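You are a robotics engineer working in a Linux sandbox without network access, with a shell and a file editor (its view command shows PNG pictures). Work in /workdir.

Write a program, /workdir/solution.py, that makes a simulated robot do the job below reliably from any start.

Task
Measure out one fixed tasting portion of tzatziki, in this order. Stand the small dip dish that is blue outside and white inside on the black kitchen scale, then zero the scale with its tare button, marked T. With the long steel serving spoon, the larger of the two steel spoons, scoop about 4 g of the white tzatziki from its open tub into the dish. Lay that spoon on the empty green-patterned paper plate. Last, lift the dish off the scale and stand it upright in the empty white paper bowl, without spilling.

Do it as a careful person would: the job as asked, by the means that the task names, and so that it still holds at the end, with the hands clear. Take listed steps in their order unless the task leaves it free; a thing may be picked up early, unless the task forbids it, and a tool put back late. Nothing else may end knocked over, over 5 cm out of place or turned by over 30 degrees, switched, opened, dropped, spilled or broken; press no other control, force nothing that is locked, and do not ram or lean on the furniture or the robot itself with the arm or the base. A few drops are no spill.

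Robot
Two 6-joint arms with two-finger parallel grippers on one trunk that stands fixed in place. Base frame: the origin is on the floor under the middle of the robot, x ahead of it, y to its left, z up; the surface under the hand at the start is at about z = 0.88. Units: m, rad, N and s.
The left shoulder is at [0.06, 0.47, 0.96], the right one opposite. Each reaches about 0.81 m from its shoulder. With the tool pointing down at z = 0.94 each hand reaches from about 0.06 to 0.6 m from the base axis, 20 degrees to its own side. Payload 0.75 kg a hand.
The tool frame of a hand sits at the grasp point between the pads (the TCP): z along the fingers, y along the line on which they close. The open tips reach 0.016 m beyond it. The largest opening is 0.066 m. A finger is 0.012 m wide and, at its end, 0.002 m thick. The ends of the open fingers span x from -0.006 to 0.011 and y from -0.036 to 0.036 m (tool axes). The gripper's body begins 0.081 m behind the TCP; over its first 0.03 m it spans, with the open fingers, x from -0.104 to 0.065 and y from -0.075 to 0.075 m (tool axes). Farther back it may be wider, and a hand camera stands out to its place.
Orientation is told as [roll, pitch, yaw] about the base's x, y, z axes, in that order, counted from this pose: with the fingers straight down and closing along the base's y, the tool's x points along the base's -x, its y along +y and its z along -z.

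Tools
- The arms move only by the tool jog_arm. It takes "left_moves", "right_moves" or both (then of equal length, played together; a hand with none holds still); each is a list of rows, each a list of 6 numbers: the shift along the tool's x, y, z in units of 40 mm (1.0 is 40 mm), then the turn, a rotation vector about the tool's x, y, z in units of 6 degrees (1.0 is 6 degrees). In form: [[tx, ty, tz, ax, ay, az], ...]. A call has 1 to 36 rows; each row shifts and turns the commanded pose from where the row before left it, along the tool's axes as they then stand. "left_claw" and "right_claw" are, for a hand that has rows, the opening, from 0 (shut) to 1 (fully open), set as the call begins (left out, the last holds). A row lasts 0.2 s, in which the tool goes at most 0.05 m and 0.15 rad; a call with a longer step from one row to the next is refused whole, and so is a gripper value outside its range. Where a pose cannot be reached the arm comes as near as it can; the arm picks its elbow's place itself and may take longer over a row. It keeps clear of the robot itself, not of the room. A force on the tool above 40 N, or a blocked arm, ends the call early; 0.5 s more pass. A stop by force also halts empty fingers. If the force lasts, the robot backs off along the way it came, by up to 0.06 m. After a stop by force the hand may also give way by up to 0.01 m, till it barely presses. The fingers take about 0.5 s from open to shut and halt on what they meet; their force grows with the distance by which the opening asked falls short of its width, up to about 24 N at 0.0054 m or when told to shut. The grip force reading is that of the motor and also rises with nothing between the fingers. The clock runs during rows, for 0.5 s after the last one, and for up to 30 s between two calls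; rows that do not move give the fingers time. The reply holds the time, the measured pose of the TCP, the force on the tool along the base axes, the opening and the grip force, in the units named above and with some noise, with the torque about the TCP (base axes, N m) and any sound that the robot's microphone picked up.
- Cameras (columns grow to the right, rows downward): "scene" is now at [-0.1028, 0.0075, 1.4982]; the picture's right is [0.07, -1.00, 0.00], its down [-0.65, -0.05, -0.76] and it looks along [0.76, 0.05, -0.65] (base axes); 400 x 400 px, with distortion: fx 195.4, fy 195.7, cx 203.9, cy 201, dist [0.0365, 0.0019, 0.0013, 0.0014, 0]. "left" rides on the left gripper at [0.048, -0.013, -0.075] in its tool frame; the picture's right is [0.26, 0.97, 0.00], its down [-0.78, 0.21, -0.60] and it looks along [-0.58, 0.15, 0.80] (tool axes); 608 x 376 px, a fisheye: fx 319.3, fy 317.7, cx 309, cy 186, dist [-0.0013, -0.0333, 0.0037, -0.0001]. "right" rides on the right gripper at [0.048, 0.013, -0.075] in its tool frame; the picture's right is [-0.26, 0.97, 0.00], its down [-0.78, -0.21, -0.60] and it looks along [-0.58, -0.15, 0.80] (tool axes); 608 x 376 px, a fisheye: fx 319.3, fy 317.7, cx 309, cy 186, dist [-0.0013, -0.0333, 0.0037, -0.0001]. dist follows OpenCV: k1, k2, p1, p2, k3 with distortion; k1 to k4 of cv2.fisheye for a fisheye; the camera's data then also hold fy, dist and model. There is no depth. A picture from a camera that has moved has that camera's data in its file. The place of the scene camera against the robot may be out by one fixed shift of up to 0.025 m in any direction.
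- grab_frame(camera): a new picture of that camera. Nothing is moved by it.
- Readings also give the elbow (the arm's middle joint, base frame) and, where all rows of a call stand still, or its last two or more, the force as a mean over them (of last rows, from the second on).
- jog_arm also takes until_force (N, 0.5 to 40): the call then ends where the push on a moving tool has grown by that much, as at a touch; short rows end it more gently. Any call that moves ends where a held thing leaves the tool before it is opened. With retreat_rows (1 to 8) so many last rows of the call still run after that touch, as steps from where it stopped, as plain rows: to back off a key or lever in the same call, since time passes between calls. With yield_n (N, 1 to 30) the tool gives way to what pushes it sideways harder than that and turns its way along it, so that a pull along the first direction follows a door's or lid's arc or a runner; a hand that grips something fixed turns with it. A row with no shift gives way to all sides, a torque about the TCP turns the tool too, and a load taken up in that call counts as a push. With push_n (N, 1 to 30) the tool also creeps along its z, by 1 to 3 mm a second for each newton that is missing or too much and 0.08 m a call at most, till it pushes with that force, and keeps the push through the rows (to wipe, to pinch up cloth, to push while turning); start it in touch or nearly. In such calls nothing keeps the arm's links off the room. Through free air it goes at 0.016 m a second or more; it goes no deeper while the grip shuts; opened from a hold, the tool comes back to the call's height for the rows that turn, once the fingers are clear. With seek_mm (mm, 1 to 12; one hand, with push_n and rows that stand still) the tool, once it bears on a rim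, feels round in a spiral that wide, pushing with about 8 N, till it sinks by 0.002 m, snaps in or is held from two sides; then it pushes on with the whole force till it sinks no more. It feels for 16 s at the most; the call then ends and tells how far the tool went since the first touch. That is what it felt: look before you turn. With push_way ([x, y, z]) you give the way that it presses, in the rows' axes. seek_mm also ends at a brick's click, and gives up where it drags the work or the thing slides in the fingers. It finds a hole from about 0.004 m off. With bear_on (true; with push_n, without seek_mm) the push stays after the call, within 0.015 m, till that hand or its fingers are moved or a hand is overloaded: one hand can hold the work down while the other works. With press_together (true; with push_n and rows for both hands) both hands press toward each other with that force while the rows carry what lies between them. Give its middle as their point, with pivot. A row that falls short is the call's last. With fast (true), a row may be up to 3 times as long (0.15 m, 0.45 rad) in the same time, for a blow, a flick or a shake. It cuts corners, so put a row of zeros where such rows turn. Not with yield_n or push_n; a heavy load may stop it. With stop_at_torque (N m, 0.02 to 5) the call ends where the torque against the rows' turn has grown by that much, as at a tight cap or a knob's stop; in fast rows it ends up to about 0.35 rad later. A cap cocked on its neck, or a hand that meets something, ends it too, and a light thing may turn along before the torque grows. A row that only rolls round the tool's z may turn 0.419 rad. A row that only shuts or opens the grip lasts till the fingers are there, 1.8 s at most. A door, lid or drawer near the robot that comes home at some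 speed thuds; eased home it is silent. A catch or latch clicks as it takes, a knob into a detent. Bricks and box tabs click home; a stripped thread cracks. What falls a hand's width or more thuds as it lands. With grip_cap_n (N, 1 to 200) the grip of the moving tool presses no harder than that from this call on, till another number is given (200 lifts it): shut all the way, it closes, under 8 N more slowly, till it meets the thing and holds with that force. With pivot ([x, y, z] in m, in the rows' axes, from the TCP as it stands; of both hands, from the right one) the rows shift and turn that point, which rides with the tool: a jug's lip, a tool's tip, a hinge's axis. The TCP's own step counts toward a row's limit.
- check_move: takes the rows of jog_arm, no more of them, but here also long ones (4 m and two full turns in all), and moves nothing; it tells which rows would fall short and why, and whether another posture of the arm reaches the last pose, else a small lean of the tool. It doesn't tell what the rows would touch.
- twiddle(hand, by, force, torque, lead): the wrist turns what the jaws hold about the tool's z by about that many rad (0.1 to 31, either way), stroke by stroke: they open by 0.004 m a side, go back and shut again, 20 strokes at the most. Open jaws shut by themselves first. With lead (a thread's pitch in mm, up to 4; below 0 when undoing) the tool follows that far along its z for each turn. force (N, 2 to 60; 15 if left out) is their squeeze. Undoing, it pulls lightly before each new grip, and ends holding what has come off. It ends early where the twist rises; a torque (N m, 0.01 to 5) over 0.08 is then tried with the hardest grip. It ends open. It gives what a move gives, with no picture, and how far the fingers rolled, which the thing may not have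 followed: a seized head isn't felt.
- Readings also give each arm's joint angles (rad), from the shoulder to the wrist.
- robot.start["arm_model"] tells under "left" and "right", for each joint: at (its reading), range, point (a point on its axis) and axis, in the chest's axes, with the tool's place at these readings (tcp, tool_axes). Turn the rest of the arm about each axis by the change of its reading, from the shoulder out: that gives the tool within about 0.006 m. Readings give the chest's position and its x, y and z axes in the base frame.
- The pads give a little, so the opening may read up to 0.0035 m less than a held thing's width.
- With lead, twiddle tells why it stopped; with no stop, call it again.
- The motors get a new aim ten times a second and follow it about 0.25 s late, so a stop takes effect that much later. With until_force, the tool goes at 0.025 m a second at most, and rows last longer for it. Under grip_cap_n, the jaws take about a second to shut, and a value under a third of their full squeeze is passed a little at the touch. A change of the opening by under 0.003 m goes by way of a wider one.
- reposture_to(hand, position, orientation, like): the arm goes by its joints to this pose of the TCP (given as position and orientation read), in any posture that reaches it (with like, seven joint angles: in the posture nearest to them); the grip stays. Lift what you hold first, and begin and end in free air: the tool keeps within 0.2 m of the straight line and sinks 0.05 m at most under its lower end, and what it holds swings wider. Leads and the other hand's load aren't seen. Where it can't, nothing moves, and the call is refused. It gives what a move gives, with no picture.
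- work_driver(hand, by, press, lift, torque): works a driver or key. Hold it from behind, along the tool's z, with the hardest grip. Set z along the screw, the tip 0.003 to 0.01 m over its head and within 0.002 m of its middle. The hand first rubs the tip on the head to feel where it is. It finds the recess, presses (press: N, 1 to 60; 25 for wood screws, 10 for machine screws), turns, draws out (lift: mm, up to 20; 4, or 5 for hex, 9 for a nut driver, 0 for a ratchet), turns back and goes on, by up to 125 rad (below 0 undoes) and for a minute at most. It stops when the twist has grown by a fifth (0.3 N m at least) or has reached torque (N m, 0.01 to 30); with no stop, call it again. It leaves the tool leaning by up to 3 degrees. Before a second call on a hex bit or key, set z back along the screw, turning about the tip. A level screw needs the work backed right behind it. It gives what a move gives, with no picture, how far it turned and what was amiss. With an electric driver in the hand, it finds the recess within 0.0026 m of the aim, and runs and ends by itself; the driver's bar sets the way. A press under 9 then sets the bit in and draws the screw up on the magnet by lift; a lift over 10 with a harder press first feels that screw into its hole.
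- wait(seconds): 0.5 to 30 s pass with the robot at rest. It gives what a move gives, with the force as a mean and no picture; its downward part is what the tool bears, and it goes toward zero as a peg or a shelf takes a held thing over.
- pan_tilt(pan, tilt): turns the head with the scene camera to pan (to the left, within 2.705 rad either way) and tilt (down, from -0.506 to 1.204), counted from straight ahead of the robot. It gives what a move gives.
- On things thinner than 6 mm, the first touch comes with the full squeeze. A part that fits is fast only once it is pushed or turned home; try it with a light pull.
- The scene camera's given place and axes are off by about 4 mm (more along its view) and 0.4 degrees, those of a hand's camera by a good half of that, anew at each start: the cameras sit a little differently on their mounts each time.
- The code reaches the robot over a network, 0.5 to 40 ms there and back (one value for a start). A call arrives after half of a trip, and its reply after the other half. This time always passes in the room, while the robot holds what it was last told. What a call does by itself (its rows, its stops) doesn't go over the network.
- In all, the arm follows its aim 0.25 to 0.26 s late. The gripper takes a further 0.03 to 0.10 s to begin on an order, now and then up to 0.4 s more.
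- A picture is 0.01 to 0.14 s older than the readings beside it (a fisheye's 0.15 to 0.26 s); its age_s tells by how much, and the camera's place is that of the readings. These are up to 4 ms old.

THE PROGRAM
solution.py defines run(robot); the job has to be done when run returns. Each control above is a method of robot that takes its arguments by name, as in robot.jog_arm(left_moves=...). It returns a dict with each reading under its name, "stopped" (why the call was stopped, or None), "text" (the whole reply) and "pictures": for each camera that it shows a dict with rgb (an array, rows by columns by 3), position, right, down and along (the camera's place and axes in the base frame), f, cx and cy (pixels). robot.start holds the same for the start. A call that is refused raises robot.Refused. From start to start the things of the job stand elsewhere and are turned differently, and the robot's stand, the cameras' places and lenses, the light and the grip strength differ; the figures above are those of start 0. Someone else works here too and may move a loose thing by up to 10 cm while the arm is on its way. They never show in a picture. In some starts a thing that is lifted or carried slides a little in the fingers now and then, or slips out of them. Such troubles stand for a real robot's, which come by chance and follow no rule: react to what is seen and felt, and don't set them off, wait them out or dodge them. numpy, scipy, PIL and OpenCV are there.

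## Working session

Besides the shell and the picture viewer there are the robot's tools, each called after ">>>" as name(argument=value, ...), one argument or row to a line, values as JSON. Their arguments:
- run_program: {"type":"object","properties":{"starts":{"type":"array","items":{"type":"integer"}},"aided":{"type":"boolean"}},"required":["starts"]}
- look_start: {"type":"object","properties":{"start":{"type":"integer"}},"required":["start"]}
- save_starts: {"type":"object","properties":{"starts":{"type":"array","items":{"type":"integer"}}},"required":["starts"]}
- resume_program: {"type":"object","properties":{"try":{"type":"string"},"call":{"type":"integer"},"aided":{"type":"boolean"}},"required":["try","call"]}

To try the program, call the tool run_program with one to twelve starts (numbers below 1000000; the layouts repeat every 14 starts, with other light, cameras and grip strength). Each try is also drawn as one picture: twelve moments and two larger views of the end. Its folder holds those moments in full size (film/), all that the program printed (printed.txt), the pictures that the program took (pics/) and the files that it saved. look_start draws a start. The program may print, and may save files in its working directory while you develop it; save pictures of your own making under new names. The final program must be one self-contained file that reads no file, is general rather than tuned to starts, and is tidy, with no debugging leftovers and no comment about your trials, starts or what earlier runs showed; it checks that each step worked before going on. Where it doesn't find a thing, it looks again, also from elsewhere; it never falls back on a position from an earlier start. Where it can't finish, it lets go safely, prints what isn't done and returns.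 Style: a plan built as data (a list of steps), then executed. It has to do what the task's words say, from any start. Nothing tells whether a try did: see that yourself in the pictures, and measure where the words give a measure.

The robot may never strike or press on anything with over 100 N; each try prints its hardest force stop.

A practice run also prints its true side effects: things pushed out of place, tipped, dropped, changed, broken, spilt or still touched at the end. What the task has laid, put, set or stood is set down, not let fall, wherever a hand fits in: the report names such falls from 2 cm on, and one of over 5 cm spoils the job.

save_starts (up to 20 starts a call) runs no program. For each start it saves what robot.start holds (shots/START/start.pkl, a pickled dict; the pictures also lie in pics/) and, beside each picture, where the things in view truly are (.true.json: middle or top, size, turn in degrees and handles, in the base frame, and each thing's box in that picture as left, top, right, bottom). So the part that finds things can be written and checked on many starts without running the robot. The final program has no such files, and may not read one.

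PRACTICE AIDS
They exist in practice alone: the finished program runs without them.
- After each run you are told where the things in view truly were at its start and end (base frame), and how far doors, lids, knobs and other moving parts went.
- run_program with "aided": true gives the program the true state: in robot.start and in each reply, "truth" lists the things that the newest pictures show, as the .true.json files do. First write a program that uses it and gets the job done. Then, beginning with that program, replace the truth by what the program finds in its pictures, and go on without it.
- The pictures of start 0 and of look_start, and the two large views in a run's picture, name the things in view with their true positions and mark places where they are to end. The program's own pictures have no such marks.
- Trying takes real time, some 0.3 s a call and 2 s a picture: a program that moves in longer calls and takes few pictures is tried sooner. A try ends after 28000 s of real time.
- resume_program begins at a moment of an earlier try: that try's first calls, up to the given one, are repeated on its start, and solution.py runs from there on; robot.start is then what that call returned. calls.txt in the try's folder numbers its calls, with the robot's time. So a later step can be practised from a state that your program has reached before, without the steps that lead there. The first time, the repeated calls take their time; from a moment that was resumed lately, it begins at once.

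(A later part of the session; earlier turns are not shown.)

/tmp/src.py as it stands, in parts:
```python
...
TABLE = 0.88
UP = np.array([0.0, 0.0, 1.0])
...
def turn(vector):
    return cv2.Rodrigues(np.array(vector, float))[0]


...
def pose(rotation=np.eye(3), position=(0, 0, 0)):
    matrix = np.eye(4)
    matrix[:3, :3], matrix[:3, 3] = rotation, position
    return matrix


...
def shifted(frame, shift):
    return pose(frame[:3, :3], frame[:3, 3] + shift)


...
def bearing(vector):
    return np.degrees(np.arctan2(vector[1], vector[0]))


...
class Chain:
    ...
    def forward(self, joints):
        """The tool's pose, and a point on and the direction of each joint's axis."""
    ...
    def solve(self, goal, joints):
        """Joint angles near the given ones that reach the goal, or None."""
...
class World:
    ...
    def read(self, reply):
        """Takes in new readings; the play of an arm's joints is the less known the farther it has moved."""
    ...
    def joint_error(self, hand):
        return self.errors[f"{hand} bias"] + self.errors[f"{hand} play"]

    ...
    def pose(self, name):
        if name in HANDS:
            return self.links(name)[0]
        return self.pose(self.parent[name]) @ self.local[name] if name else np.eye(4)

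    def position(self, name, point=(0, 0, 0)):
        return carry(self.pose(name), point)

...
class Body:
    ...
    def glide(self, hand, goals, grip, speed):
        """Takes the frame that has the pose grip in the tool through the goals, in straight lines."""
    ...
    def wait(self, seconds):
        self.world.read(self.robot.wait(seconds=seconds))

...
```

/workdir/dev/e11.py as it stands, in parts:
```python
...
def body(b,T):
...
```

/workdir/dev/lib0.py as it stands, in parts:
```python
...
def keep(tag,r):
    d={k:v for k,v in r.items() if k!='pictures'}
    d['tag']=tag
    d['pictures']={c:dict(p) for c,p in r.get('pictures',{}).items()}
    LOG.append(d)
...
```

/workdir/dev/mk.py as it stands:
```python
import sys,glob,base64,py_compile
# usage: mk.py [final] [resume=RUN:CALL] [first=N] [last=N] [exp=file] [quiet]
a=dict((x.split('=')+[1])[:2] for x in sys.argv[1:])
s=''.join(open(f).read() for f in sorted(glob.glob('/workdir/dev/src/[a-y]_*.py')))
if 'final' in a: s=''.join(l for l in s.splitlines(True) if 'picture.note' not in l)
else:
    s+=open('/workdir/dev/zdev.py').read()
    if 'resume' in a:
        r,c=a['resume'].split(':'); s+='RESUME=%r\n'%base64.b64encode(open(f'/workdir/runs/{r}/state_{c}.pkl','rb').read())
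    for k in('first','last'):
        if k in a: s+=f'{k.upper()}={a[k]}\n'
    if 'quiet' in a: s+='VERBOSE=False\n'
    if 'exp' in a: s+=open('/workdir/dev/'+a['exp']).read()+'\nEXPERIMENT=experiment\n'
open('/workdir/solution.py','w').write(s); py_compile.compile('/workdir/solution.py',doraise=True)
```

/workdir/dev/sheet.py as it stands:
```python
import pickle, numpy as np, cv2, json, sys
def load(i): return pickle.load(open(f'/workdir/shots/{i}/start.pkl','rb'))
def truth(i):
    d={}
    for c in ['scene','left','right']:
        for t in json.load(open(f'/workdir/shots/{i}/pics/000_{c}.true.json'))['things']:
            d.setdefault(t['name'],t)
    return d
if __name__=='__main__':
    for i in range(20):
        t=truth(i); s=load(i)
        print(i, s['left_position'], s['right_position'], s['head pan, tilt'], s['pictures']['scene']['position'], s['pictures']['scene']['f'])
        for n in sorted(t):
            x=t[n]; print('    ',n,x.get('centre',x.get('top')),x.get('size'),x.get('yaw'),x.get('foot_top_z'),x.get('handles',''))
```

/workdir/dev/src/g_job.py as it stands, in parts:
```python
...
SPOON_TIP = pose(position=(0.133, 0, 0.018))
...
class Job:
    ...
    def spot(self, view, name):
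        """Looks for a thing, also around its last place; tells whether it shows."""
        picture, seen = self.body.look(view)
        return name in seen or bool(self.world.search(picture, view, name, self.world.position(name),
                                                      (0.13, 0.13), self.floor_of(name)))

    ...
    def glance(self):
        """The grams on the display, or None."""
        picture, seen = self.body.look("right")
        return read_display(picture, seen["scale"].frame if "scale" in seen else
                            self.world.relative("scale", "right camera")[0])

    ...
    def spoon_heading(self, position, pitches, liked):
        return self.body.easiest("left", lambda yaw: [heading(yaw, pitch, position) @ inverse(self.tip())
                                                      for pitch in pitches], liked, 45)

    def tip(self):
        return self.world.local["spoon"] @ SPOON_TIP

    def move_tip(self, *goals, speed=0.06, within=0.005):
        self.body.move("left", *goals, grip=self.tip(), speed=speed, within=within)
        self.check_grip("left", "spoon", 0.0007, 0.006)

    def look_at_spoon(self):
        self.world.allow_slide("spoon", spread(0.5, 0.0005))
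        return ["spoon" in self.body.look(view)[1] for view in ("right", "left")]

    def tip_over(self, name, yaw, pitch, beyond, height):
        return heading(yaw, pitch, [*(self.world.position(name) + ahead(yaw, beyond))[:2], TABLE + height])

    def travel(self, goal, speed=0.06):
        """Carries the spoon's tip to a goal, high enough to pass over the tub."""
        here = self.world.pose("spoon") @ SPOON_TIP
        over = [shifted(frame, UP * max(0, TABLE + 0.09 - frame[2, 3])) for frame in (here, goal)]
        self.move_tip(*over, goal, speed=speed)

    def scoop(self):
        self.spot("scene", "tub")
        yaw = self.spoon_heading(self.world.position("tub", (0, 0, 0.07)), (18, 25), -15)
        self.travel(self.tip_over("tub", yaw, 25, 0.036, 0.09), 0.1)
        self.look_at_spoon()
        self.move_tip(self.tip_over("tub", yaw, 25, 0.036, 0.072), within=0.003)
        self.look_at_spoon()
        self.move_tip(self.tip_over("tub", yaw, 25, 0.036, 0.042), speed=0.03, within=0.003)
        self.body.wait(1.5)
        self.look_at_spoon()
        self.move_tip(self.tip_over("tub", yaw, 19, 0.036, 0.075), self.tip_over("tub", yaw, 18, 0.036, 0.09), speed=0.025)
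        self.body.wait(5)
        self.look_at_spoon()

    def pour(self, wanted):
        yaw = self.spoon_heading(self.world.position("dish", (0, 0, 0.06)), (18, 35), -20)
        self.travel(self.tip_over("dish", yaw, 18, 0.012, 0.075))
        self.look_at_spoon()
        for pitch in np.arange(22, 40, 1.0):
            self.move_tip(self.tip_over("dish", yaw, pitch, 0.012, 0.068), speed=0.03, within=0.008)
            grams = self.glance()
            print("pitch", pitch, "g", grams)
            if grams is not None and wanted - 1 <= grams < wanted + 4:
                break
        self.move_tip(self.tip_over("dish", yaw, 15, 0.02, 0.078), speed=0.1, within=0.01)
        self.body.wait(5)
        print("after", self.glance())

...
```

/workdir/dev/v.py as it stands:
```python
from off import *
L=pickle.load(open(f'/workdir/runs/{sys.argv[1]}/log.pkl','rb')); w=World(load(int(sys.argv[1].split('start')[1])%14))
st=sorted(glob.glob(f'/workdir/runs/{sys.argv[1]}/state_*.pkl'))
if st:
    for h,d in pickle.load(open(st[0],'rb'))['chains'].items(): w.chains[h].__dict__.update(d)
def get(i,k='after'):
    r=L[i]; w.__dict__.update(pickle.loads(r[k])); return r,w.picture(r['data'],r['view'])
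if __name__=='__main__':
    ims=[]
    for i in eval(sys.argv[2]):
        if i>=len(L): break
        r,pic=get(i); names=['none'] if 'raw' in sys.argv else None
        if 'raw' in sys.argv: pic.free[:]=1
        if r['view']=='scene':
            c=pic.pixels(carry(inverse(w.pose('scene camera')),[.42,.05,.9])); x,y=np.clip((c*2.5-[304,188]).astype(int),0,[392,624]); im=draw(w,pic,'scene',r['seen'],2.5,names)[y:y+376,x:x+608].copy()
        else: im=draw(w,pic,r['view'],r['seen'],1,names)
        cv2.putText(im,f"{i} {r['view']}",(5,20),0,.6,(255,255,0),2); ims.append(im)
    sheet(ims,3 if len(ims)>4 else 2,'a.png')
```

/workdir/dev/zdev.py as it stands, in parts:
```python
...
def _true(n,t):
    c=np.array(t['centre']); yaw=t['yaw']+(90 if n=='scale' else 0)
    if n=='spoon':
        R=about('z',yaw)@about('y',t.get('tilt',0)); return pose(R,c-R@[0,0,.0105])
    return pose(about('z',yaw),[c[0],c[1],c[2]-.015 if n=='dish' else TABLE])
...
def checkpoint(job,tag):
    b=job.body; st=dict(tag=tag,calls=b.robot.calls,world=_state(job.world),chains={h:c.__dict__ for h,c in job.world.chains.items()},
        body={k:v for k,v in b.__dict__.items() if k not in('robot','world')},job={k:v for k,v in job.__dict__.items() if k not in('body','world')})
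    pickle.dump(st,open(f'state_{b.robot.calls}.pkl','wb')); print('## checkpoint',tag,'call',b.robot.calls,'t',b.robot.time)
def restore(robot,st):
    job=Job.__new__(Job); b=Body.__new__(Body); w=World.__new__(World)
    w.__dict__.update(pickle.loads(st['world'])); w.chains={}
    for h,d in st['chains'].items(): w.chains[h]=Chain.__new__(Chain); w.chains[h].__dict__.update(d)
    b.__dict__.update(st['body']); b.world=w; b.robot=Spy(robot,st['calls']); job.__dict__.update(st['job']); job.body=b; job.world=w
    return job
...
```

```bash
cd /workdir/dev; cat > p.sh <<'E'
#!/bin/bash
# p.sh RUN [from-pattern]
grep -v '^\.\.\.' /workdir/runs/$1/printed.txt | sed -E 's/ +/ /g; s/\[ /[/g; s/ \]/]/g' | awk -v p="${2:-.}" '$0~p{f=1} f' | cut -c1-230
E
chmod +x p.sh; ./p.sh 022_start1 "L4 " | sed -E 's/ F\[.*//; s/dish:[0-9.]+\([^)]*\)/dish/' | head -135
```

```text
 L4 c53 t69 left [bowl 0.7] tub:0.86 [dish 1.0]([0.2 0.4 -0.2] tilt0/0) [scale 1.0] spoon:0.82(tip[2.4 0.8 0.5] yaw0.1 pitch-0.2/0)
 m c54 left n1 to[196.5 130.3 881.2] miss[1.2 1.4 -0.][0. 0. -0.] w46.0
 m c56 left n1 to[196.5 130.3 931.2] miss[-0.2 2.6 -4.4][0.2 0.7 0.] w1.5
== measure 4 g of tzatziki into the dish
## checkpoint scoop call 56 t 75.1
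 L5 c57 t75 scene plate:0.93 [bowl 1.0] tub:1.00 dish scale:0.95 [spoon 0.8](tip[-0.2 1.8 -5.4] yaw0.2 pitch13.2/12)
 m c59 left n2 to[529.7 7.9 970.] miss[0. 0.5 1.][0.2 -0.1 -0.1] w1.9
 L6 c60 t80 right [tub 1.0] dish scale:0.83 spoon:0.73(tip[-4.5 -26.5 5.3] yaw-8.2 pitch22.7/25)
 L7 c61 t80 left tub:0.96 [scale 0.3] spoon:0.77(tip[-0.2 -12.2 0.2] yaw-5.5 pitch23.7/25)
 m c63 left n2 to[529.8 8. 952.] miss[0.5 0.1 0.3][0.1 0. -0.1] w1.9
 L8 c64 t82 right [tub 1.0] dish scale:0.85 spoon:0.73(tip[-2.1 -12. 0.9] yaw-4.8 pitch24.9/26)
 L9 c65 t82 left tub:0.83 dish [scale 0.3] spoon:0.73(tip[-1.6 -10.3 0.5] yaw-4.0 pitch25.2/26)
 m c67 left n2 to[529.7 7.9 922.] miss[-1.4 -0.9 -1.6][-0. 0.1 -0.2] w1.9
 L10 c69 t88 right [tub 1.0] dish scale:0.78 spoon:0.68(tip[-0.9 -11.7 2.9] yaw-4.4 pitch25.0/26)
 L11 c70 t88 left tub:0.93 [scale 0.3] spoon:0.80(tip[0.3 -8.5 1.9] yaw-4.2 pitch24.8/26)
 m c72 left n2 to[529.9 7.8 970.] miss[-0.1 -0.7 1.3][-0.3 -0. -0.1] w1.9
 L12 c74 t97 right [tub 1.0] dish scale:0.85 spoon:0.69(tip[1.2 -7.7 1.2] yaw-3.4 pitch17.6/19)
 L13 c75 t97 left tub:0.97 dish [scale 0.4] spoon:0.77(tip[1.1 -6.9 0.3] yaw-3.2 pitch18.1/19)
## checkpoint pour call 75 t 97.4
 m c77 left n2 to[506. -157.8 955.] miss[0.5 -0.4 0.6][-0. -0.1 -0.3] w1.9
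 L14 c78 t103 right [tub 1.0] dish scale:0.86 spoon:0.77(tip[3.2 0.4 0.1] yaw-1.1 pitch17.9/19)
 L15 c79 t103 left dish scale:0.74 spoon:0.70(tip[1.2 -4.3 -0.5] yaw-2.3 pitch18.0/18)
 m c81 left n2 to[506.1 -157.6 948.] miss[0.8 -0.8 -0.][0. -0. -0.2] w1.9
 L16 c82 t106 right plate:0.71 [tub 1.0] [dish 0.7]([0.3 0.4 -0.2] tilt0/0) scale:0.69 spoon:0.83(tip[2.3 0.3 -3.9] yaw-0.9 pitch22.1/22)
 display 0 (0 0.94, 8 0.85)
pitch 22.0 g 0
 m c83 left n1 to[506.5 -157.6 948.] miss[-0.6 2.7 -1.7][0.1 0. 0.2] w1.9
 L17 c84 t107 right [plate 0.3] [tub 1.0] [dish 0.7]([0.4 0.4 -0.2] tilt0/0) scale:0.84 spoon:0.87(tip[1.4 -1.7 -2.8] yaw-1.7 pitch23.0/23)
 display 0 (0 0.95, 8 0.86)
pitch 23.0 g 0
 m c85 left n1 to[506.6 -157.5 948.] miss[-2.2 -1.3 0.5][0. 0. -0.3] w1.9
 L18 c86 t109 right [plate 0.3] [tub 1.0] [dish 0.7]([0.4 0.5 -0.2] tilt0/0) scale:0.81 spoon:0.92(tip[1.6 -0.5 -3.7] yaw-1.1 pitch24.0/24)
 display 0 (0 0.94, 8 0.86)
pitch 24.0 g 0
 m c87 left n1 to[506.7 -157.5 948.] miss[1.4 -0.2 1.][-0.1 0. 0.1] w1.9
 L19 c88 t110 right [plate 0.3] [tub 1.0] [dish 0.7]([0.4 0.5 -0.2] tilt0/0) scale:0.80 spoon:0.87(tip[3.1 0.9 -2.8] yaw-0.8 pitch25.0/25)
 display 0 (0 0.94, 8 0.85)
pitch 25.0 g 0
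 m c89 left n1 to[506.7 -157.5 948.] miss[0.6 0.9 -1.7][0.2 -0.1 0.] w1.9
 L20 c90 t111 right [plate 0.3] [tub 1.0] [dish 0.7]([0.4 0.5 -0.2] tilt0/0) scale:0.83 spoon:0.92(tip[2.4 0.9 -3.] yaw-0.9 pitch26.0/26)
 display 0 (0 0.93, 8 0.85)
pitch 26.0 g 0
 m c91 left n1 to[506.8 -157.5 948.] miss[-0.9 0.2 -1.1][0.2 0. -0.] w1.9
 L21 c92 t112 right [plate 0.3] [tub 1.0] [dish 0.7]([0.4 0.5 -0.2] tilt0/0) scale:0.76 spoon:0.85(tip[2.6 -0.2 -3.2] yaw-1.0 pitch27.0/27)
 display 0 (0 0.93, 8 0.85)
pitch 27.0 g 0
 m c93 left n1 to[506.8 -157.5 948.] miss[0.6 0.2 0.8][-0.1 -0. 0.1] w1.9
 L22 c94 t114 right [plate 0.3] [tub 1.0] [dish 0.7]([0.4 0.5 -0.1] tilt0/0) scale:0.77 spoon:0.79(tip[3.2 1.6 -3.8] yaw-0.9 pitch28.0/28)
 display 0 (0 0.93, 9 0.85)
pitch 28.0 g 0
 m c95 left n1 to[506.9 -157.5 948.] miss[-0.7 -1.3 -0.2][-0.3 0.2 0.] w1.9
 L23 c96 t115 right [plate 0.3] [tub 1.0] [dish 0.7]([0.5 0.5 -0.1] tilt0/0) scale:0.75 spoon:0.83(tip[3.5 0.1 -3.6] yaw-0.9 pitch29.0/29)
 display 0 (0 0.93, 8 0.84)
pitch 29.0 g 0
 m c97 left n1 to[506.9 -157.5 948.] miss[-0.3 -0.7 -0.7][0.1 -0.1 -0.3] w1.9
 L24 c98 t116 right [plate 0.3] [tub 1.0] [dish 0.7]([0.5 0.5 -0.1] tilt0/0) scale:0.77 spoon:0.88(tip[3.3 0.2 -3.3] yaw-1.3 pitch30.0/30)
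 display 0 (0 0.92, 8 0.85)
pitch 30.0 g 0
 m c99 left n1 to[506.9 -157.5 948.] miss[0.8 1.1 2.][0. 0.1 0.1] w1.9
 L25 c100 t117 right [plate 0.3] [tub 1.0] [dish 0.7]([0.5 0.6 -0.1] tilt0/0) scale:0.75 spoon:0.86(tip[2.6 -0.1 -2.9] yaw-0.8 pitch31.2/31)
 display 0 (0 0.93, 8 0.85)
pitch 31.0 g 0
 m c101 left n1 to[506.9 -157.4 948.] miss[-1.5 -0.5 2.9][-0.3 -0. -0.1] w1.9
 L26 c102 t119 right [plate 0.3] [tub 1.0] [dish 0.7]([0.5 0.6 -0.1] tilt0/0) scale:0.77 spoon:0.84(tip[2.4 -0.8 -1.4] yaw-1.0 pitch31.8/32)
 display 0 (0 0.93, 8 0.85)
pitch 32.0 g 0
 m c103 left n1 to[506.9 -157.4 948.] miss[0.9 0.4 3.6][-0.1 -0.1 0.1] w1.9
 L27 c104 t120 right [plate 0.3] [tub 1.0] [dish 0.7]([0.5 0.6 -0.1] tilt0/0) scale:0.78 spoon:0.84(tip[2. 0. -1.6] yaw-1.0 pitch32.9/33)
 display 0 (0 0.93, 8 0.85)
pitch 33.0 g 0
 m c105 left n1 to[507. -157.4 948.] miss[-0.9 -0.8 0.3][-0. 0.1 -0.3] w1.9
 L28 c106 t121 right [plate 0.3] [tub 1.0] [dish 0.7]([0.5 0.6 -0.1] tilt0/0) scale:0.74 spoon:0.85(tip[2.1 -2. -1.8] yaw-1.3 pitch34.1/34)
 display 0 (0 0.93, 8 0.86)
pitch 34.0 g 0
 m c107 left n1 to[507. -157.4 948.] miss[0.2 0. 1.7][-0. -0.3 0.] w1.9
 L29 c108 t122 right [plate 0.3] [tub 1.0] dish scale:0.83 spoon:0.82(tip[2.5 -1.3 -0.7] yaw-0.9 pitch34.7/35)
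 display 0 (0 0.94, 8 0.86)
pitch 35.0 g 0
 m c109 left n1 to[507.2 -157.3 948.] miss[1.4 1.1 -1.2][0.3 0.1 0.3] w1.9
 L30 c110 t124 right [plate 0.3] [tub 1.0] dish scale:0.80 spoon:0.86(tip[2.7 1.2 -2.4] yaw-0.7 pitch36.2/36)
 display 0 (0 0.94, 8 0.86)
pitch 36.0 g 0
 m c111 left n1 to[507.3 -157.2 948.] miss[-0.5 -0.5 -1.5][0.1 -0.1 -0.2] w1.9
 L31 c112 t125 right [plate 0.3] [tub 1.0] dish scale:0.81 spoon:0.85(tip[2.5 -0. -3.1] yaw-1.2 pitch37.0/37)
 display 0 (0 0.95, 8 0.86)
pitch 37.0 g 0
 m c113 left n1 to[507.4 -157.1 948.] miss[-0.1 -1.1 2.9][-0.4 -0. -0.3] w1.9
 L32 c114 t126 right [plate 0.3] [tub 1.0] dish scale:0.80 spoon:0.70(tip[2.7 0.2 -2.1] yaw-0.4 pitch37.8/38)
 display 0 (0 0.94, 8 0.86)
pitch 38.0 g 0
 m c115 left n1 to[507.5 -157. 948.] miss[1.1 1.1 0.6][-0.1 -0.1 0.2] w1.9
 L33 c116 t128 right [plate 0.3] [tub 1.0] dish scale:0.78 spoon:0.75(tip[3.3 0.3 -1.7] yaw-0.8 pitch38.9/39)
 display 0 (0 0.95, 8 0.86)
pitch 39.0 g 0
 m c117 left n1 to[514.8 -160.4 958.] miss[2.2 -1.2 4.4][0. -0.7 -0.1] w1.9
 L34 c119 t135 right [plate 0.3] [tub 1.0] dish scale:0.79 spoon:0.71(tip[3.1 3.1 -2.6] yaw1.0 pitch14.4/15)
 display 0 (0 0.95, 8 0.87)
after 0
== give the rest back to the tub
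## checkpoint empty_spoon call 119 t 135.4
 m c120 left n1 to[523.2 4.7 970.] miss[0.4 -2.1 2.1][-0.4 0. 0.3] w1.9
 L35 c121 t140 right [plate 0.3] [tub 1.0] dish scale:0.81 spoon:0.74(tip[4.6 3.5 -2.7] yaw1.4 pitch15.0/15)
 display 0 (0 0.94, 8 0.86)
away 0
 L36 c122 t140 right [plate 0.3] [tub 1.0] dish scale:0.81 spoon:0.74(tip[4.9 3.7 -3.] yaw1.5 pitch15.1/15)
 L37 c123 t140 left tub:0.97 dish [scale 0.5] spoon:0.71(tip[5.7 4.7 -3.2] yaw2.0 pitch15.2/15)
 m c124 left n1 to[505.5 13.6 945.] miss[-2. -0.7 2.8][-0.5 -0.4 -0.9] w1.9
 m c127 left n2 to[523.7 5.1 970.] miss[1.2 0.5 0.8][0.2 -0.2 0.3] w1.9
 L38 c129 t163 right plate:0.60 [tub 1.0] dish scale:0.90 spoon:0.77(tip[5.1 5.1 -0.6] yaw1.9 pitch15.0/15)
 display 0 (0 0.95, 8 0.87)
final 0
== lay the spoon on the plate
## checkpoint lay_spoon call 129 t 162.9
 L39 c130 t163 scene plate:1.00 [bowl 1.0] [tub 1.0] dish scale:0.86 spoon:0.75(tip[3.9 3.6 -0.2] yaw1.4 pitch15.0/15)
 m c131 left n1 to[452.7 490.2 930.] miss[-1.1 -1.4 -3.][0. 0.4 -0.4] w1.9
 L40 c132 t171 scene plate:0.76 [bowl 1.0] [tub 1.0] dish scale:0.88 [spoon 0.6](tip[-0.5 5.4 -2.7] yaw0.6 pitch22.3/22)
 L41 c133 t171 left plate:0.88 spoon:0.74(tip[2. 3.6 -0.4] yaw0.1 pitch22.0/22)
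 m c135 left n2 to[429.4 471. 888.] miss[-0.4 1.4 -0.6][0. 0.1 0.3] w1.9
 L42 c136 t174 scene [plate 0.6] [bowl 1.0] [tub 1.0] dish scale:0.87 spoon:0.78(tip[2.8 0.2 -1.3] yaw-0.1 pitch22.0/22)
 m c138 left n2 to[253.7 323.9 910.5] miss[-0.2 1. 0.4][0.3 -0.1 -0.] w11.0
 L43 c140 t181 scene [plate 0.6] [bowl 1.0] tub:0.85 dish scale:0.89 spoon:0.82(tip[2. -0.5 -0.7] yaw-0.3 pitch6.1/6)
 m c141 left n1 to[218.5 294.2 940.4] miss[-3.3 -1.1 -7.5][-0.8 1.1 0.5] w19.8
 m c142 left n1 to[270. 420. 1120.] miss[-1.1 -1. -1.6][-1.4 0.5 -0.9] w19.8
 L44 c143 t188 scene [plate 1.0] [bowl 1.0] tub:0.89 dish scale:0.89 spoon:0.74(tip[9.5 6. -1.6] yaw-0.2 pitch6.9/6)
== stand the dish in the bowl
## checkpoint move_dish call 143 t 188.0
 L45 c144 t188 scene [plate 1.0] [bowl 1.0] tub:0.89 dish scale:0.89 spoon:0.77(tip[8.3 5.5 -2.6] yaw-0.2 pitch7.2/6)
 m c147 right n2 to[448.4 -151.6 1035.2] miss[-0.7 2.3 -2.6][-0. 0.2 -0.] w66.1
 L46 c148 t193 right [plate 0.5] [tub 1.0] dish scale:0.85 spoon:0.76(tip[11.1 7.6 -7.7] yaw-0.2 pitch9.3/6)
 m c149 right n1 to[448. -151.3 957.2] miss[-1.3 -2.3 4.3][0.5 -0.4 0.2] w66.1
 L47 c150 t194 right [tub 1.0] dish scale:0.87
 m c152 right n1 to[449.2 -151.2 953.3] miss[-0.2 0.8 0.8][0. -0.2 -0.2] w30.0
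 m c153 right n1 to[457.4 -151.2 926.6] miss[-0.5 1.3 0.1][-0.3 0.3 -0.1] w30.0
 m c156 right n2 to[457.8 -147.2 947.9] miss[-0.2 0.5 -0.2][-0.2 0.3 0.4] w8.4
 L48 c157 t202 right dish scale:0.63
```

View /workdir/runs/022_start1/film.png

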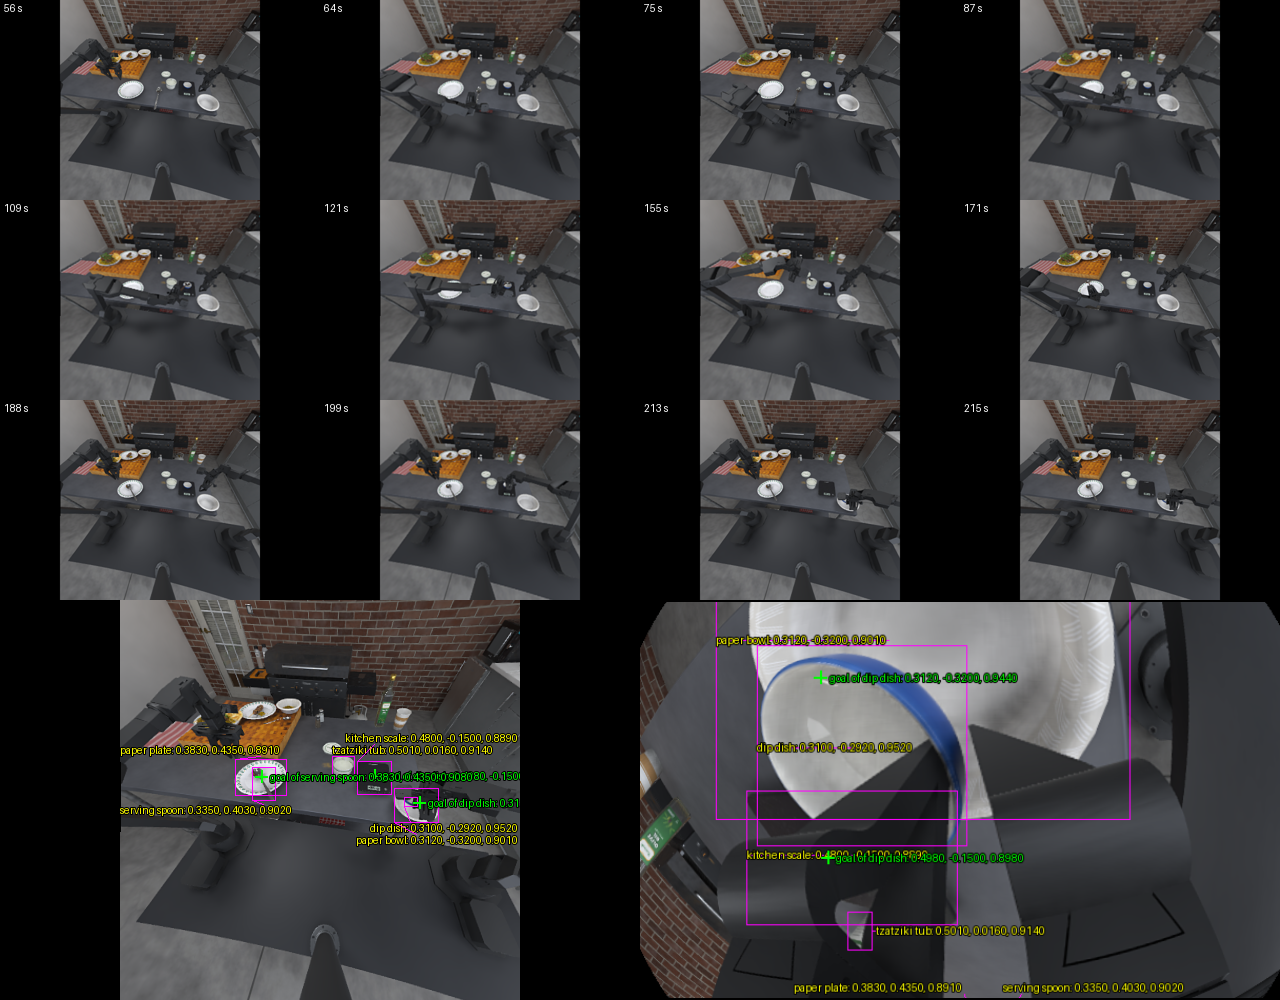

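```bash
cd /workdir/dev; python3 v.py 022_start1 "[6,7,8,9,10,11,12,13,16]"
```

```text
(no output)
```

View /workdir/view/a.png

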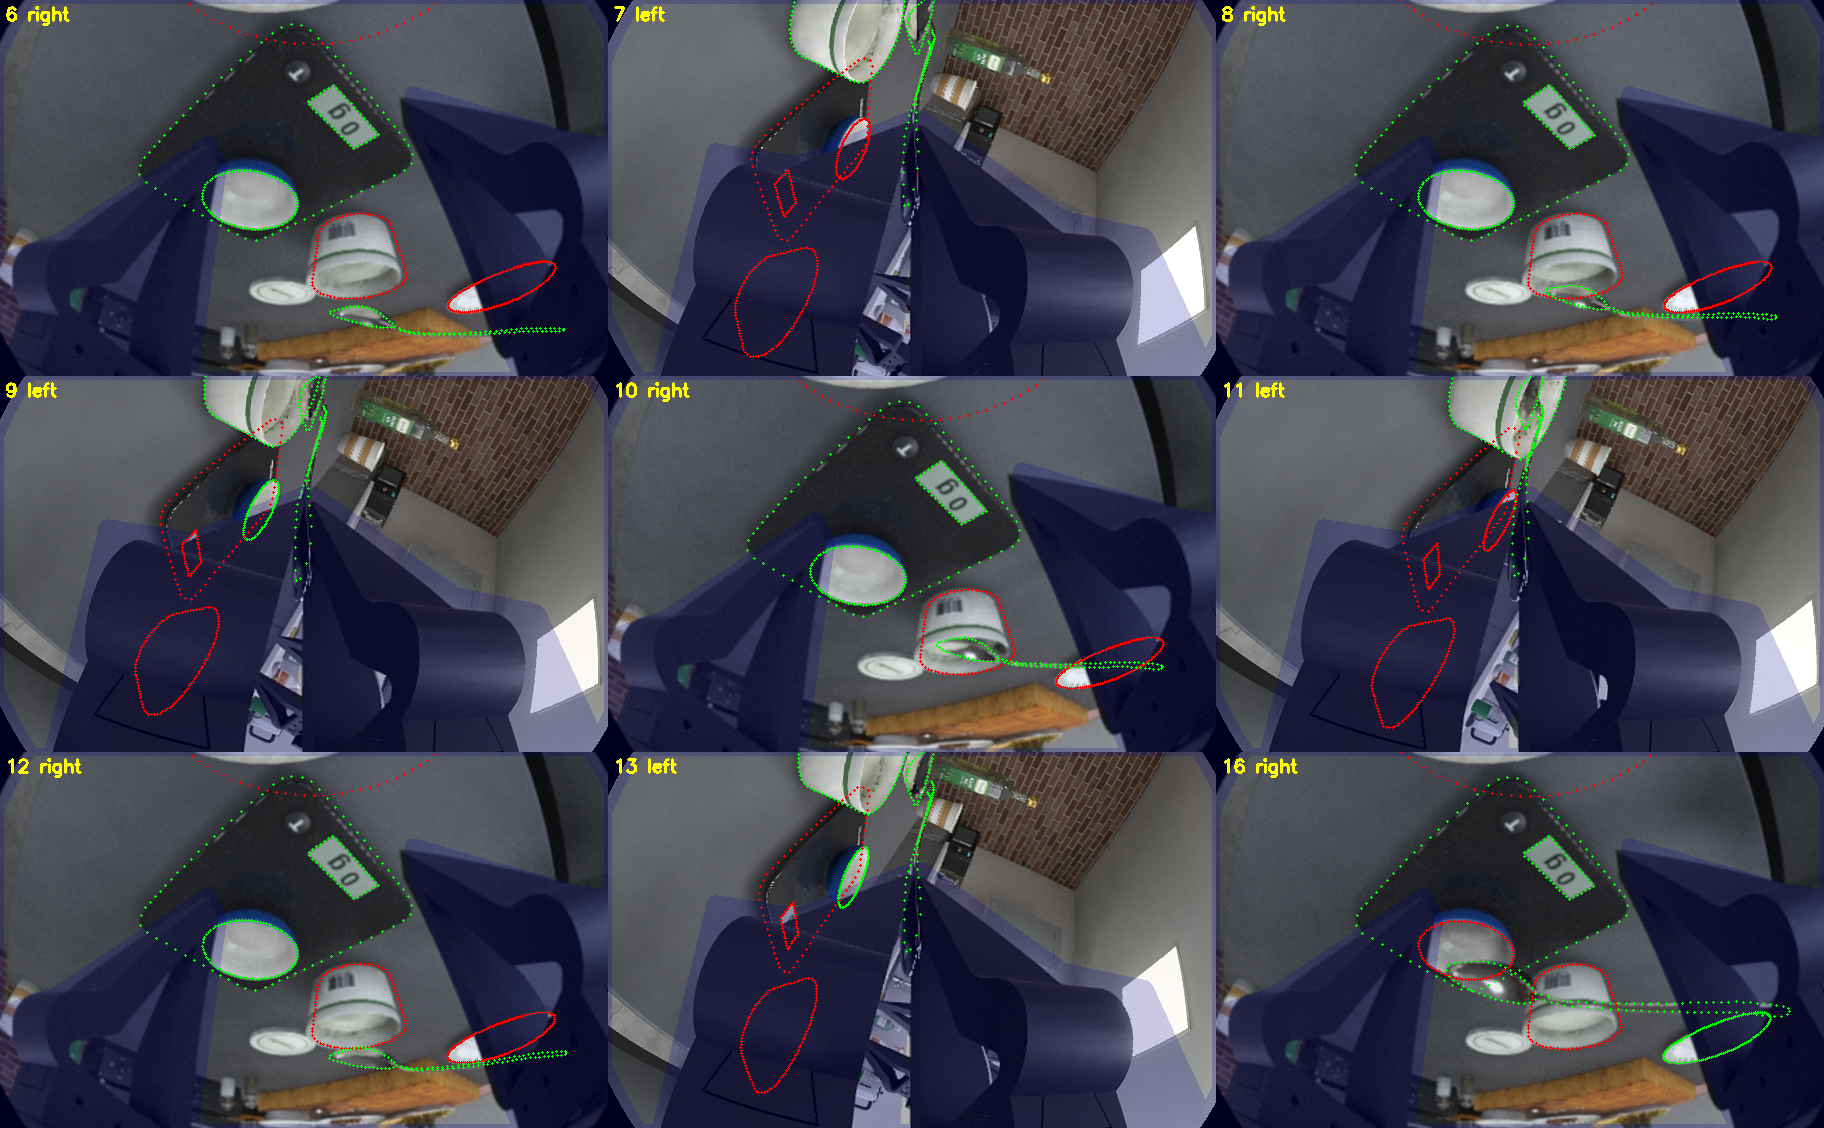

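```bash
cd /workdir/dev; cat off.py | head -30; cat > u8.py <<'E'
import sys,pickle,numpy as np
sys.path.insert(0,'/workdir'); import solution as S
class R:
    start={}; Refused=Exception
job=S.restore(R(),pickle.load(open('/workdir/runs/022_start1/state_56.pkl','rb')))
w,b=job.world,job.body
print('lag',np.degrees(b.lag['left']),b.side['left'],np.degrees(w.joints['left']))
def play(hand,rows,**k):
    a=A0.copy(); ch=w.chains[hand]; q=w.joints[hand]
    for r in rows:
        a=a@S.pose(S.turn(np.radians(6*np.array(r[3:]))),np.array(r[:3])*.04); q=ch.solve(a,q)
        t=ch.forward(q+w.joint_error(hand))[0]@job.tip(); print(t[:3,3]*1000,np.degrees(q))
    sys.exit()
A0=b.aim['left'].copy(); b.play=play
print((w.pose('spoon')@S.SPOON_TIP)[:3,3]*1000,w.position('tub')*1000)
yaw = job.spoon_heading(w.position("tub", (0, 0, 0.07)), (18, 25), -15); print(yaw)
job.travel(job.tip_over("tub", yaw, 25, 0.036, 0.09), 0.1)
E
python3 u8.py
```

```text
import sys,pickle,time,glob
sys.path.insert(0,'/workdir/dev')
src=''.join(open(f).read() for f in sorted(glob.glob('/workdir/dev/src/[a-y]_*.py')))
exec(compile(src,'SRC','exec'))
open('/tmp/src.py','w').write(src)
from sheet import load,truth
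from fit import sheet
np.set_printoptions(precision=2,suppress=True,linewidth=200)
NAMES={'plate':'paper plate','bowl':'paper bowl','tub':'tzatziki tub','dish':'dip dish','scale':'kitchen scale','spoon':'serving spoon'}
def true_pose(n,t):
    c=np.array(t['centre']); yaw=t['yaw']+(90 if n=='scale' else 0)
    if n=='spoon' and t.get('tilt'):
        R=about('z',yaw)@about('y',t['tilt']); return pose(R,c-R@[0,0,.0105])
    z=t['foot_top_z'][0]+.001 if 'foot_top_z' in t and n=='dish' and c[2]>.9 else TABLE
    if n=='dish': z=c[2]-.015
    return pose(about('z',yaw),[c[0],c[1],z])
def draw(w,pic,view,found={},z=1,names=None):
    im=cv2.resize(pic.data['rgb'],None,fx=z,fy=z,interpolation=cv2.INTER_CUBIC)
    m=cv2.resize(pic.free,None,fx=z,fy=z,interpolation=cv2.INTER_NEAREST)
    im[m==0]=(im[m==0]*.8+np.array([0,0,30])).astype(np.uint8)
    for n in names or THINGS:
        if n not in w.local: continue
        f=w.relative(n,view+' camera')[0]
        for u in pic.pixels(carry(f,outline(n,f)[0])):
            if np.abs(u).max()<3000: cv2.circle(im,tuple(int(round((v+.5)*z-.5)) for v in u),1,(0,255,0) if n in found else (255,0,0),-1)
    return im
lag [ 0.4  0.3 -0.6  0.4  0.  -0.3] [ 1.  1. -1. -1.  1.  1.] [100.7  24.8 121.5 -77.7  88.2  58.1]
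[443.4 132.8 885.3] [494.8  17.2 880.1]
-15.0
[440.1 129.7 907.2] [101.1  20.7 120.9 -77.1  88.9  54.8]
[440.1 130.3 923.9] [101.1  18.  120.7 -77.   89.6  51.9]
[440.2 130.6 940.8] [101.1  15.5 120.2 -77.   90.3  49. ]
[440.3 130.5 958.1] [101.1  13.  119.6 -77.2  91.   46.1]
[440.5 130.6 975.3] [101.1  10.8 118.8 -77.3  91.7  43. ]
[452.2 114.  974.4] [ 98.7   9.2 118.3 -78.8  87.8  40.2]
[463.   98.1 975.6] [ 96.4   7.7 117.6 -80.1  84.1  37.4]
[473.7  82.3 976.8] [ 94.    6.5 116.7 -81.   80.2  34.4]
[484.4  66.4 978.1] [ 91.5   5.4 115.6 -81.7  76.2  31.3]
[495.1  50.5 979.5] [ 88.9   4.6 114.2 -82.   72.   28.2]
[505.5  35.4 979.5] [ 86.2   4.  112.5 -81.6  67.7  24.8]
[515.9  19.9 979.8] [ 83.4   3.7 110.5 -80.9  63.4  21.2]
[526.5   3.8 979.6] [ 80.6   4.  108.2 -79.7  59.1  17.2]
[526.5   3.8 979.6] [ 80.6   4.  108.2 -79.7  59.1  17.2]
[526.5   3.8 979.6] [ 80.6   4.  108.2 -79.7  59.1  17.2]
```

```bash
cd /workdir/dev; cat > u9.py <<'E'
import sys; sys.argv=['',sys.argv[1],sys.argv[2]]
from v import *
for i in eval(sys.argv[2]):
    r=L[i]; out=[]
    for k in('before','after'):
        w.__dict__.update(pickle.loads(r[k])); T=w.pose('spoon'); out.append((round(bearing(T[:3,0]),1),round(bearing(w.pose('left')[:3,2]),1)))
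    t=r['truth']; print(i,r['view'],out,[(t[n]['centre'],t[n]['yaw'],t[n].get('tilt')) for n in('serving spoon','tzatziki tub') if n in t])
E
python3 u9.py 022_start1 "range(4,16)"
```

```text
4 left [(np.float64(0.1), np.float64(0.0)), (np.float64(0.1), np.float64(0.1))] [([0.315, 0.133, 0.89], 0.0, 0), ([0.496, 0.02, 0.914], 97.0, 0)]
5 scene [(np.float64(0.2), np.float64(0.2)), (np.float64(0.2), np.float64(0.2))] [([0.314, 0.134, 0.911], 0.0, 12), ([0.496, 0.02, 0.914], 97.0, 0)]
6 right [(np.float64(-15.0), np.float64(-15.0)), (np.float64(-14.3), np.float64(-14.9))] [([0.417, 0.053, 1.021], -6.0, 25), ([0.501, 0.016, 0.914], 96.0, 0)]
7 left [(np.float64(-14.3), np.float64(-14.9)), (np.float64(-10.6), np.float64(-15.0))] [([0.417, 0.053, 1.022], -6.0, 25), ([0.501, 0.016, 0.914], 96.0, 0)]
8 right [(np.float64(-15.1), np.float64(-19.3)), (np.float64(-15.5), np.float64(-19.5))] [([0.413, 0.044, 1.003], -11.0, 26), ([0.501, 0.016, 0.914], 96.0, 0)]
9 left [(np.float64(-15.5), np.float64(-19.5)), (np.float64(-15.0), np.float64(-19.4))] [([0.413, 0.044, 1.003], -11.0, 26), ([0.501, 0.016, 0.914], 96.0, 0)]
10 right [(np.float64(-15.2), np.float64(-19.5)), (np.float64(-15.4), np.float64(-19.6))] [([0.411, 0.044, 0.971], -11.0, 26), ([0.501, 0.016, 0.914], 96.0, 0)]
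11 left [(np.float64(-15.4), np.float64(-19.6)), (np.float64(-15.0), np.float64(-19.4))] [([0.411, 0.044, 0.971], -11.0, 26), ([0.501, 0.016, 0.914], 96.0, 0)]
12 right [(np.float64(-15.4), np.float64(-19.6)), (np.float64(-15.5), np.float64(-19.6))] [([0.404, 0.041, 1.008], -12.0, 19), ([0.501, 0.016, 0.914], 96.0, 0)]
13 left [(np.float64(-15.5), np.float64(-19.6)), (np.float64(-15.3), np.float64(-19.5))] [([0.404, 0.041, 1.008], -12.0, 19), ([0.501, 0.016, 0.914], 96.0, 0)]
14 right [(np.float64(-25.3), np.float64(-29.5)), (np.float64(-24.2), np.float64(-28.9))] [([0.391, -0.099, 0.99], -23.0, 19), ([0.501, 0.016, 0.914], 96.0, 0)]
15 left [(np.float64(-24.2), np.float64(-28.9)), (np.float64(-24.3), np.float64(-29.5))] [([0.39, -0.099, 0.99], -22.0, 18), ([0.501, 0.016, 0.914], 96.0, 0)]
```

```bash
cd /workdir/dev; cat > x1.py <<'E'

def tell(job,cam='scene'):
    r=job.body.robot.grab_frame(camera=cam); t={x['name']:x for x in r['truth']}; w=job.world
    s=t.get('serving spoon')
    print('est tip',(w.pose('spoon')@SPOON_TIP)[:3,3]*1000,'true',s and ((_true('spoon',s)@SPOON_TIP)[:3,3]*1000,s['yaw'],s.get('tilt')),t.get('tzatziki tub',{}).get('centre'),np.degrees(job.body.lag['left']),np.degrees(w.joints['left']))
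def experiment(job):
    b,w=job.body,job.world
    play=b.play; keep=[]
    b.play=lambda h,rows,**k: keep.extend(rows)
    job.body.glide('left',[shifted(w.pose('spoon')@SPOON_TIP,[0,0,.085]),job.tip_over("tub", -15, 25, 0.036, 0.09)],job.tip(),.1)
    for part in (keep[:5],keep[5:7],keep[7:8],keep[8:9],keep[9:]):
        r=b.robot.jog_arm(left_moves=part); w.read(r); print(len(part),r['time']); tell(job)
E
python3 mk.py resume=022_start1:56 exp=x1.py
```

```text
(no output)
```

>>> resume_program(
  try="022_start1",
  call=56,
  aided=true,
)

```text
start 1: the program ran to its end; ended at 81 s after 10 calls; force stops 0; side effects: serving spoon is still touched; picture: runs/023_start1/film.png
truly, at the start (base frame, m): dip dish middle [0.302, -0.028, 0.895], turned 179.0 degrees; kitchen scale pan top [0.498, -0.15, 0.898], turned -90.0 degrees; kitchen scale tare button middle [0.394, -0.205, 0.899], slid to -0.0 (shut 0.0, open 0.002); serving spoon middle [0.315, 0.133, 0.89], turned 0.0 degrees; tzatziki tub middle [0.496, 0.02, 0.914], turned 97.0 degrees; paper plate middle [0.371, 0.425, 0.891], turned -17.0 degrees; paper bowl middle [0.31, -0.29, 0.901], turned -90.0 degrees; kitchen scale middle [0.48, -0.15, 0.889], turned -90.0 degrees
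truly, at the end (base frame, m): dip dish middle [0.497, -0.15, 0.913], turned 179.0 degrees; kitchen scale pan top [0.498, -0.15, 0.898], turned -90.0 degrees; kitchen scale tare button middle [0.394, -0.205, 0.899], slid to -0.0 (shut 0.0, open 0.002); serving spoon middle [0.408, 0.034, 1.016], turned -14.0 degrees; tzatziki tub middle [0.496, 0.02, 0.914], turned 97.0 degrees; paper plate middle [0.371, 0.425, 0.891], turned -17.0 degrees; paper bowl middle [0.312, -0.32, 0.901], turned -89.0 degrees; kitchen scale middle [0.48, -0.15, 0.889], turned -90.0 degrees; tzatziki tub lid middle [0.7, 0.1, 0.885], turned -90.0 degrees
truly, parts that move: kitchen scale tare button slides from 0 (shut) to 2 (open) mm: -0 at the start, -0 to -0 on the way, -0 at the end
.02, 0.914] [ 0.4  0.3 -0.6  0.4  0.  -0.3] [ 96.9   9.2 118.3 -79.8  84.8  37.7]
1 78.3
est tip [471.1  87.  966. ] true (array([473.1,  87. , 971.3]), -4.0, 17) [0.496, 0.02, 0.914] [ 0.4  0.3 -0.6  0.4  0.  -0.3] [ 94.5   8.  117.1 -80.7  81.   34.6]
1 79.1
est tip [481.5  70.7 965.3] true (array([483.5,  69.6, 969.8]), -6.0, 19) [0.496, 0.02, 0.914] [ 0.4  0.3 -0.6  0.4  0.  -0.3] [ 92.    7.1 116.1 -81.5  77.   31.8]
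5 80.7
est tip [524.9   4.3 961.4] true (array([528. ,   4.1, 966.6]), -14.0, 25) [0.496, 0.02, 0.914] [ 0.4  0.3 -0.6  0.4  0.  -0.3] [ 80.8   5.6 108.9 -80.3  59.2  17.9]
............................................................................................................................................................................................................................................................................................................................................................................................................................................................................................................................................................................................................................................................................................................................................................................................................................................................................................................................................................................................................................................................................................................................................................................................................................................................................................................................................................................................................................................................................................................................................................................................................................................................................................................................................................................................................................................................................................................................................................................
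```

```bash
cd /workdir/dev; ./p.sh 023_start1; head -70 ../runs/022_start1/calls.txt | tail -20
```

```text
5 76.6
est tip [440.3 133.1 965.2] true (array([441.8, 133.3, 966.1]), 1.0, 14) [0.496, 0.02, 0.914] [0.4 0.3 -0.6 0.4 0. -0.3] [101.1 12.3 119.4 -77.2 91.6 43.7]
2 77.6
est tip [460.6 103.2 965.7] true (array([462.8, 103.5, 969.5]), -2.0, 16) [0.496, 0.02, 0.914] [0.4 0.3 -0.6 0.4 0. -0.3] [96.9 9.2 118.3 -79.8 84.8 37.7]
1 78.3
est tip [471.1 87. 966.] true (array([473.1, 87. , 971.3]), -4.0, 17) [0.496, 0.02, 0.914] [0.4 0.3 -0.6 0.4 0. -0.3] [94.5 8. 117.1 -80.7 81. 34.6]
1 79.1
est tip [481.5 70.7 965.3] true (array([483.5, 69.6, 969.8]), -6.0, 19) [0.496, 0.02, 0.914] [0.4 0.3 -0.6 0.4 0. -0.3] [92. 7.1 116.1 -81.5 77. 31.8]
5 80.7
est tip [524.9 4.3 961.4] true (array([528. , 4.1, 966.6]), -14.0, 25) [0.496, 0.02, 0.914] [0.4 0.3 -0.6 0.4 0. -0.3] [80.8 5.6 108.9 -80.3 59.2 17.9]
51 67.5 s jog_arm
52 69.2 s jog_arm
53 69.3 s grab_frame
54 71.4 s jog_arm
55 73.1 s jog_arm
56 75.1 s jog_arm
57 75.1 s grab_frame
58 78.8 s jog_arm
59 79.8 s jog_arm
60 79.8 s grab_frame
61 80.0 s grab_frame
62 81.5 s jog_arm
63 82.4 s jog_arm
64 82.4 s grab_frame
65 82.6 s grab_frame
66 84.5 s jog_arm
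67 85.5 s jog_arm
68 87.5 s wait
69 87.5 s grab_frame
70 87.7 s grab_frame
```

```bash
cd /workdir/dev; python3 - <<'E'
p='src/g_job.py'; s=open(p).read()
a=s.index('    def travel('); b=s.index('    def pour(')
s=s[:a]+'''    def travel(self, goal, speed=0.06):
        """Carries the spoon's tip to a goal, high enough to pass over the tub."""
        here = self.world.pose("spoon") @ SPOON_TIP
        for frame in (here, goal):
            self.move_tip(shifted(frame, UP * max(0, TABLE + 0.115 - frame[2, 3])), speed=speed, within=0.008)
            self.look_at_spoon()
        self.move_tip(goal, speed=0.04, within=0.003)

    def scoop(self):
        self.spot("scene", "tub")
        yaw = self.spoon_heading(self.world.position("tub", (0, 0, 0.07)), (18, 30), -15)
        self.travel(self.tip_over("tub", yaw, 30, 0.036, 0.08), 0.1)
        self.look_at_spoon()
        self.move_tip(self.tip_over("tub", yaw, 30, 0.036, 0.055), speed=0.03, within=0.003)
        self.look_at_spoon()
        self.move_tip(self.tip_over("tub", yaw, 30, 0.036, 0.03), speed=0.03, within=0.003)
        self.body.wait(1.5)
        self.look_at_spoon()
        self.move_tip(self.tip_over("tub", yaw, 22, 0.036, 0.044), self.tip_over("tub", yaw, 18, 0.036, 0.06),
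                      self.tip_over("tub", yaw, 18, 0.036, 0.09), speed=0.025)
        self.body.wait(5)
        self.look_at_spoon()

'''+s[b:]
open(p,'w').write(s)
E
cat > x1.py <<'E'

def experiment(job):
    job.scoop()
    yaw = job.spoon_heading(job.world.position("dish", (0, 0, 0.06)), (18, 35), -20)
    job.travel(job.tip_over("dish", yaw, 18, 0.012, 0.075)); job.look_at_spoon()
    print('YAW',yaw); checkpoint(job,'over')
    for i in range(3): job.glance(); job.body.wait(1)
E
python3 mk.py resume=022_start1:56 exp=x1.py
```

```text
(no output)
```

>>> resume_program(
  try="022_start1",
  call=56,
  aided=true,
)

```text
start 1: the program ran to its end; ended at 124 s after 48 calls; force stops 0; side effects: serving spoon is still touched; picture: runs/024_start1/film.png
truly, at the start (base frame, m): dip dish middle [0.302, -0.028, 0.895], turned 179.0 degrees; kitchen scale pan top [0.498, -0.15, 0.898], turned -90.0 degrees; kitchen scale tare button middle [0.394, -0.205, 0.899], slid to -0.0 (shut 0.0, open 0.002); serving spoon middle [0.315, 0.133, 0.89], turned 0.0 degrees; tzatziki tub middle [0.496, 0.02, 0.914], turned 97.0 degrees; paper plate middle [0.371, 0.425, 0.891], turned -17.0 degrees; paper bowl middle [0.31, -0.29, 0.901], turned -90.0 degrees; kitchen scale middle [0.48, -0.15, 0.889], turned -90.0 degrees
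truly, at the end (base frame, m): dip dish middle [0.497, -0.15, 0.913], turned 179.0 degrees; kitchen scale pan top [0.498, -0.15, 0.898], turned -90.0 degrees; kitchen scale tare button middle [0.394, -0.205, 0.899], slid to -0.0 (shut 0.0, open 0.002); serving spoon middle [0.395, -0.098, 0.992], turned -24.0 degrees; tzatziki tub middle [0.496, 0.02, 0.914], turned 97.0 degrees; paper plate middle [0.371, 0.425, 0.891], turned -17.0 degrees; paper bowl middle [0.312, -0.32, 0.901], turned -89.0 degrees; kitchen scale middle [0.48, -0.15, 0.889], turned -90.0 degrees
truly, parts that move: kitchen scale tare button slides from 0 (shut) to 2 (open) mm: -0 at the start, -0 to -0 on the way, -0 at the end
-0.3  0.  -2.5] yaw0.5 pitch18.1/18)
YAW -25.0
## checkpoint over call 98 t 118.6
  L19 c99 t119 right [plate 0.3] [tub 1.0] [dish 0.7]([ 0.2  0.5 -0. ] tilt0/0) scale:0.65 spoon:0.63(tip[-0.2 -0.8 -2.3] yaw0.5 pitch18.1/18)
  display 0 (0 0.94, 8 0.86)
  L20 c101 t121 right [plate 0.3] [tub 1.0] [dish 0.7]([ 0.2  0.5 -0. ] tilt0/0) scale:0.70 spoon:0.79(tip[ 1.   0.7 -1.3] yaw0.7 pitch17.9/18)
  display 0 (0 0.94, 8 0.86)
  L21 c103 t123 right [plate 0.3] tub:0.85 [dish 0.7]([ 0.2  0.5 -0. ] tilt0/0) scale:0.80 spoon:0.83(tip[ 0.1  0.8 -1.1] yaw0.7 pitch17.9/18)
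  display 0 (0 0.95, 8 0.87)
............................................................................................................................................................................................................................................................................................................................................................................................................................................................................................................................................................................................................................................................................................................................................................................................................................................................................................................................................................................................................................................................................................................................................................................................................................................................................................................................................................................................................................................................................................................................................................................................................................................................................................................................................................................................................................................................................................................................................................................
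```

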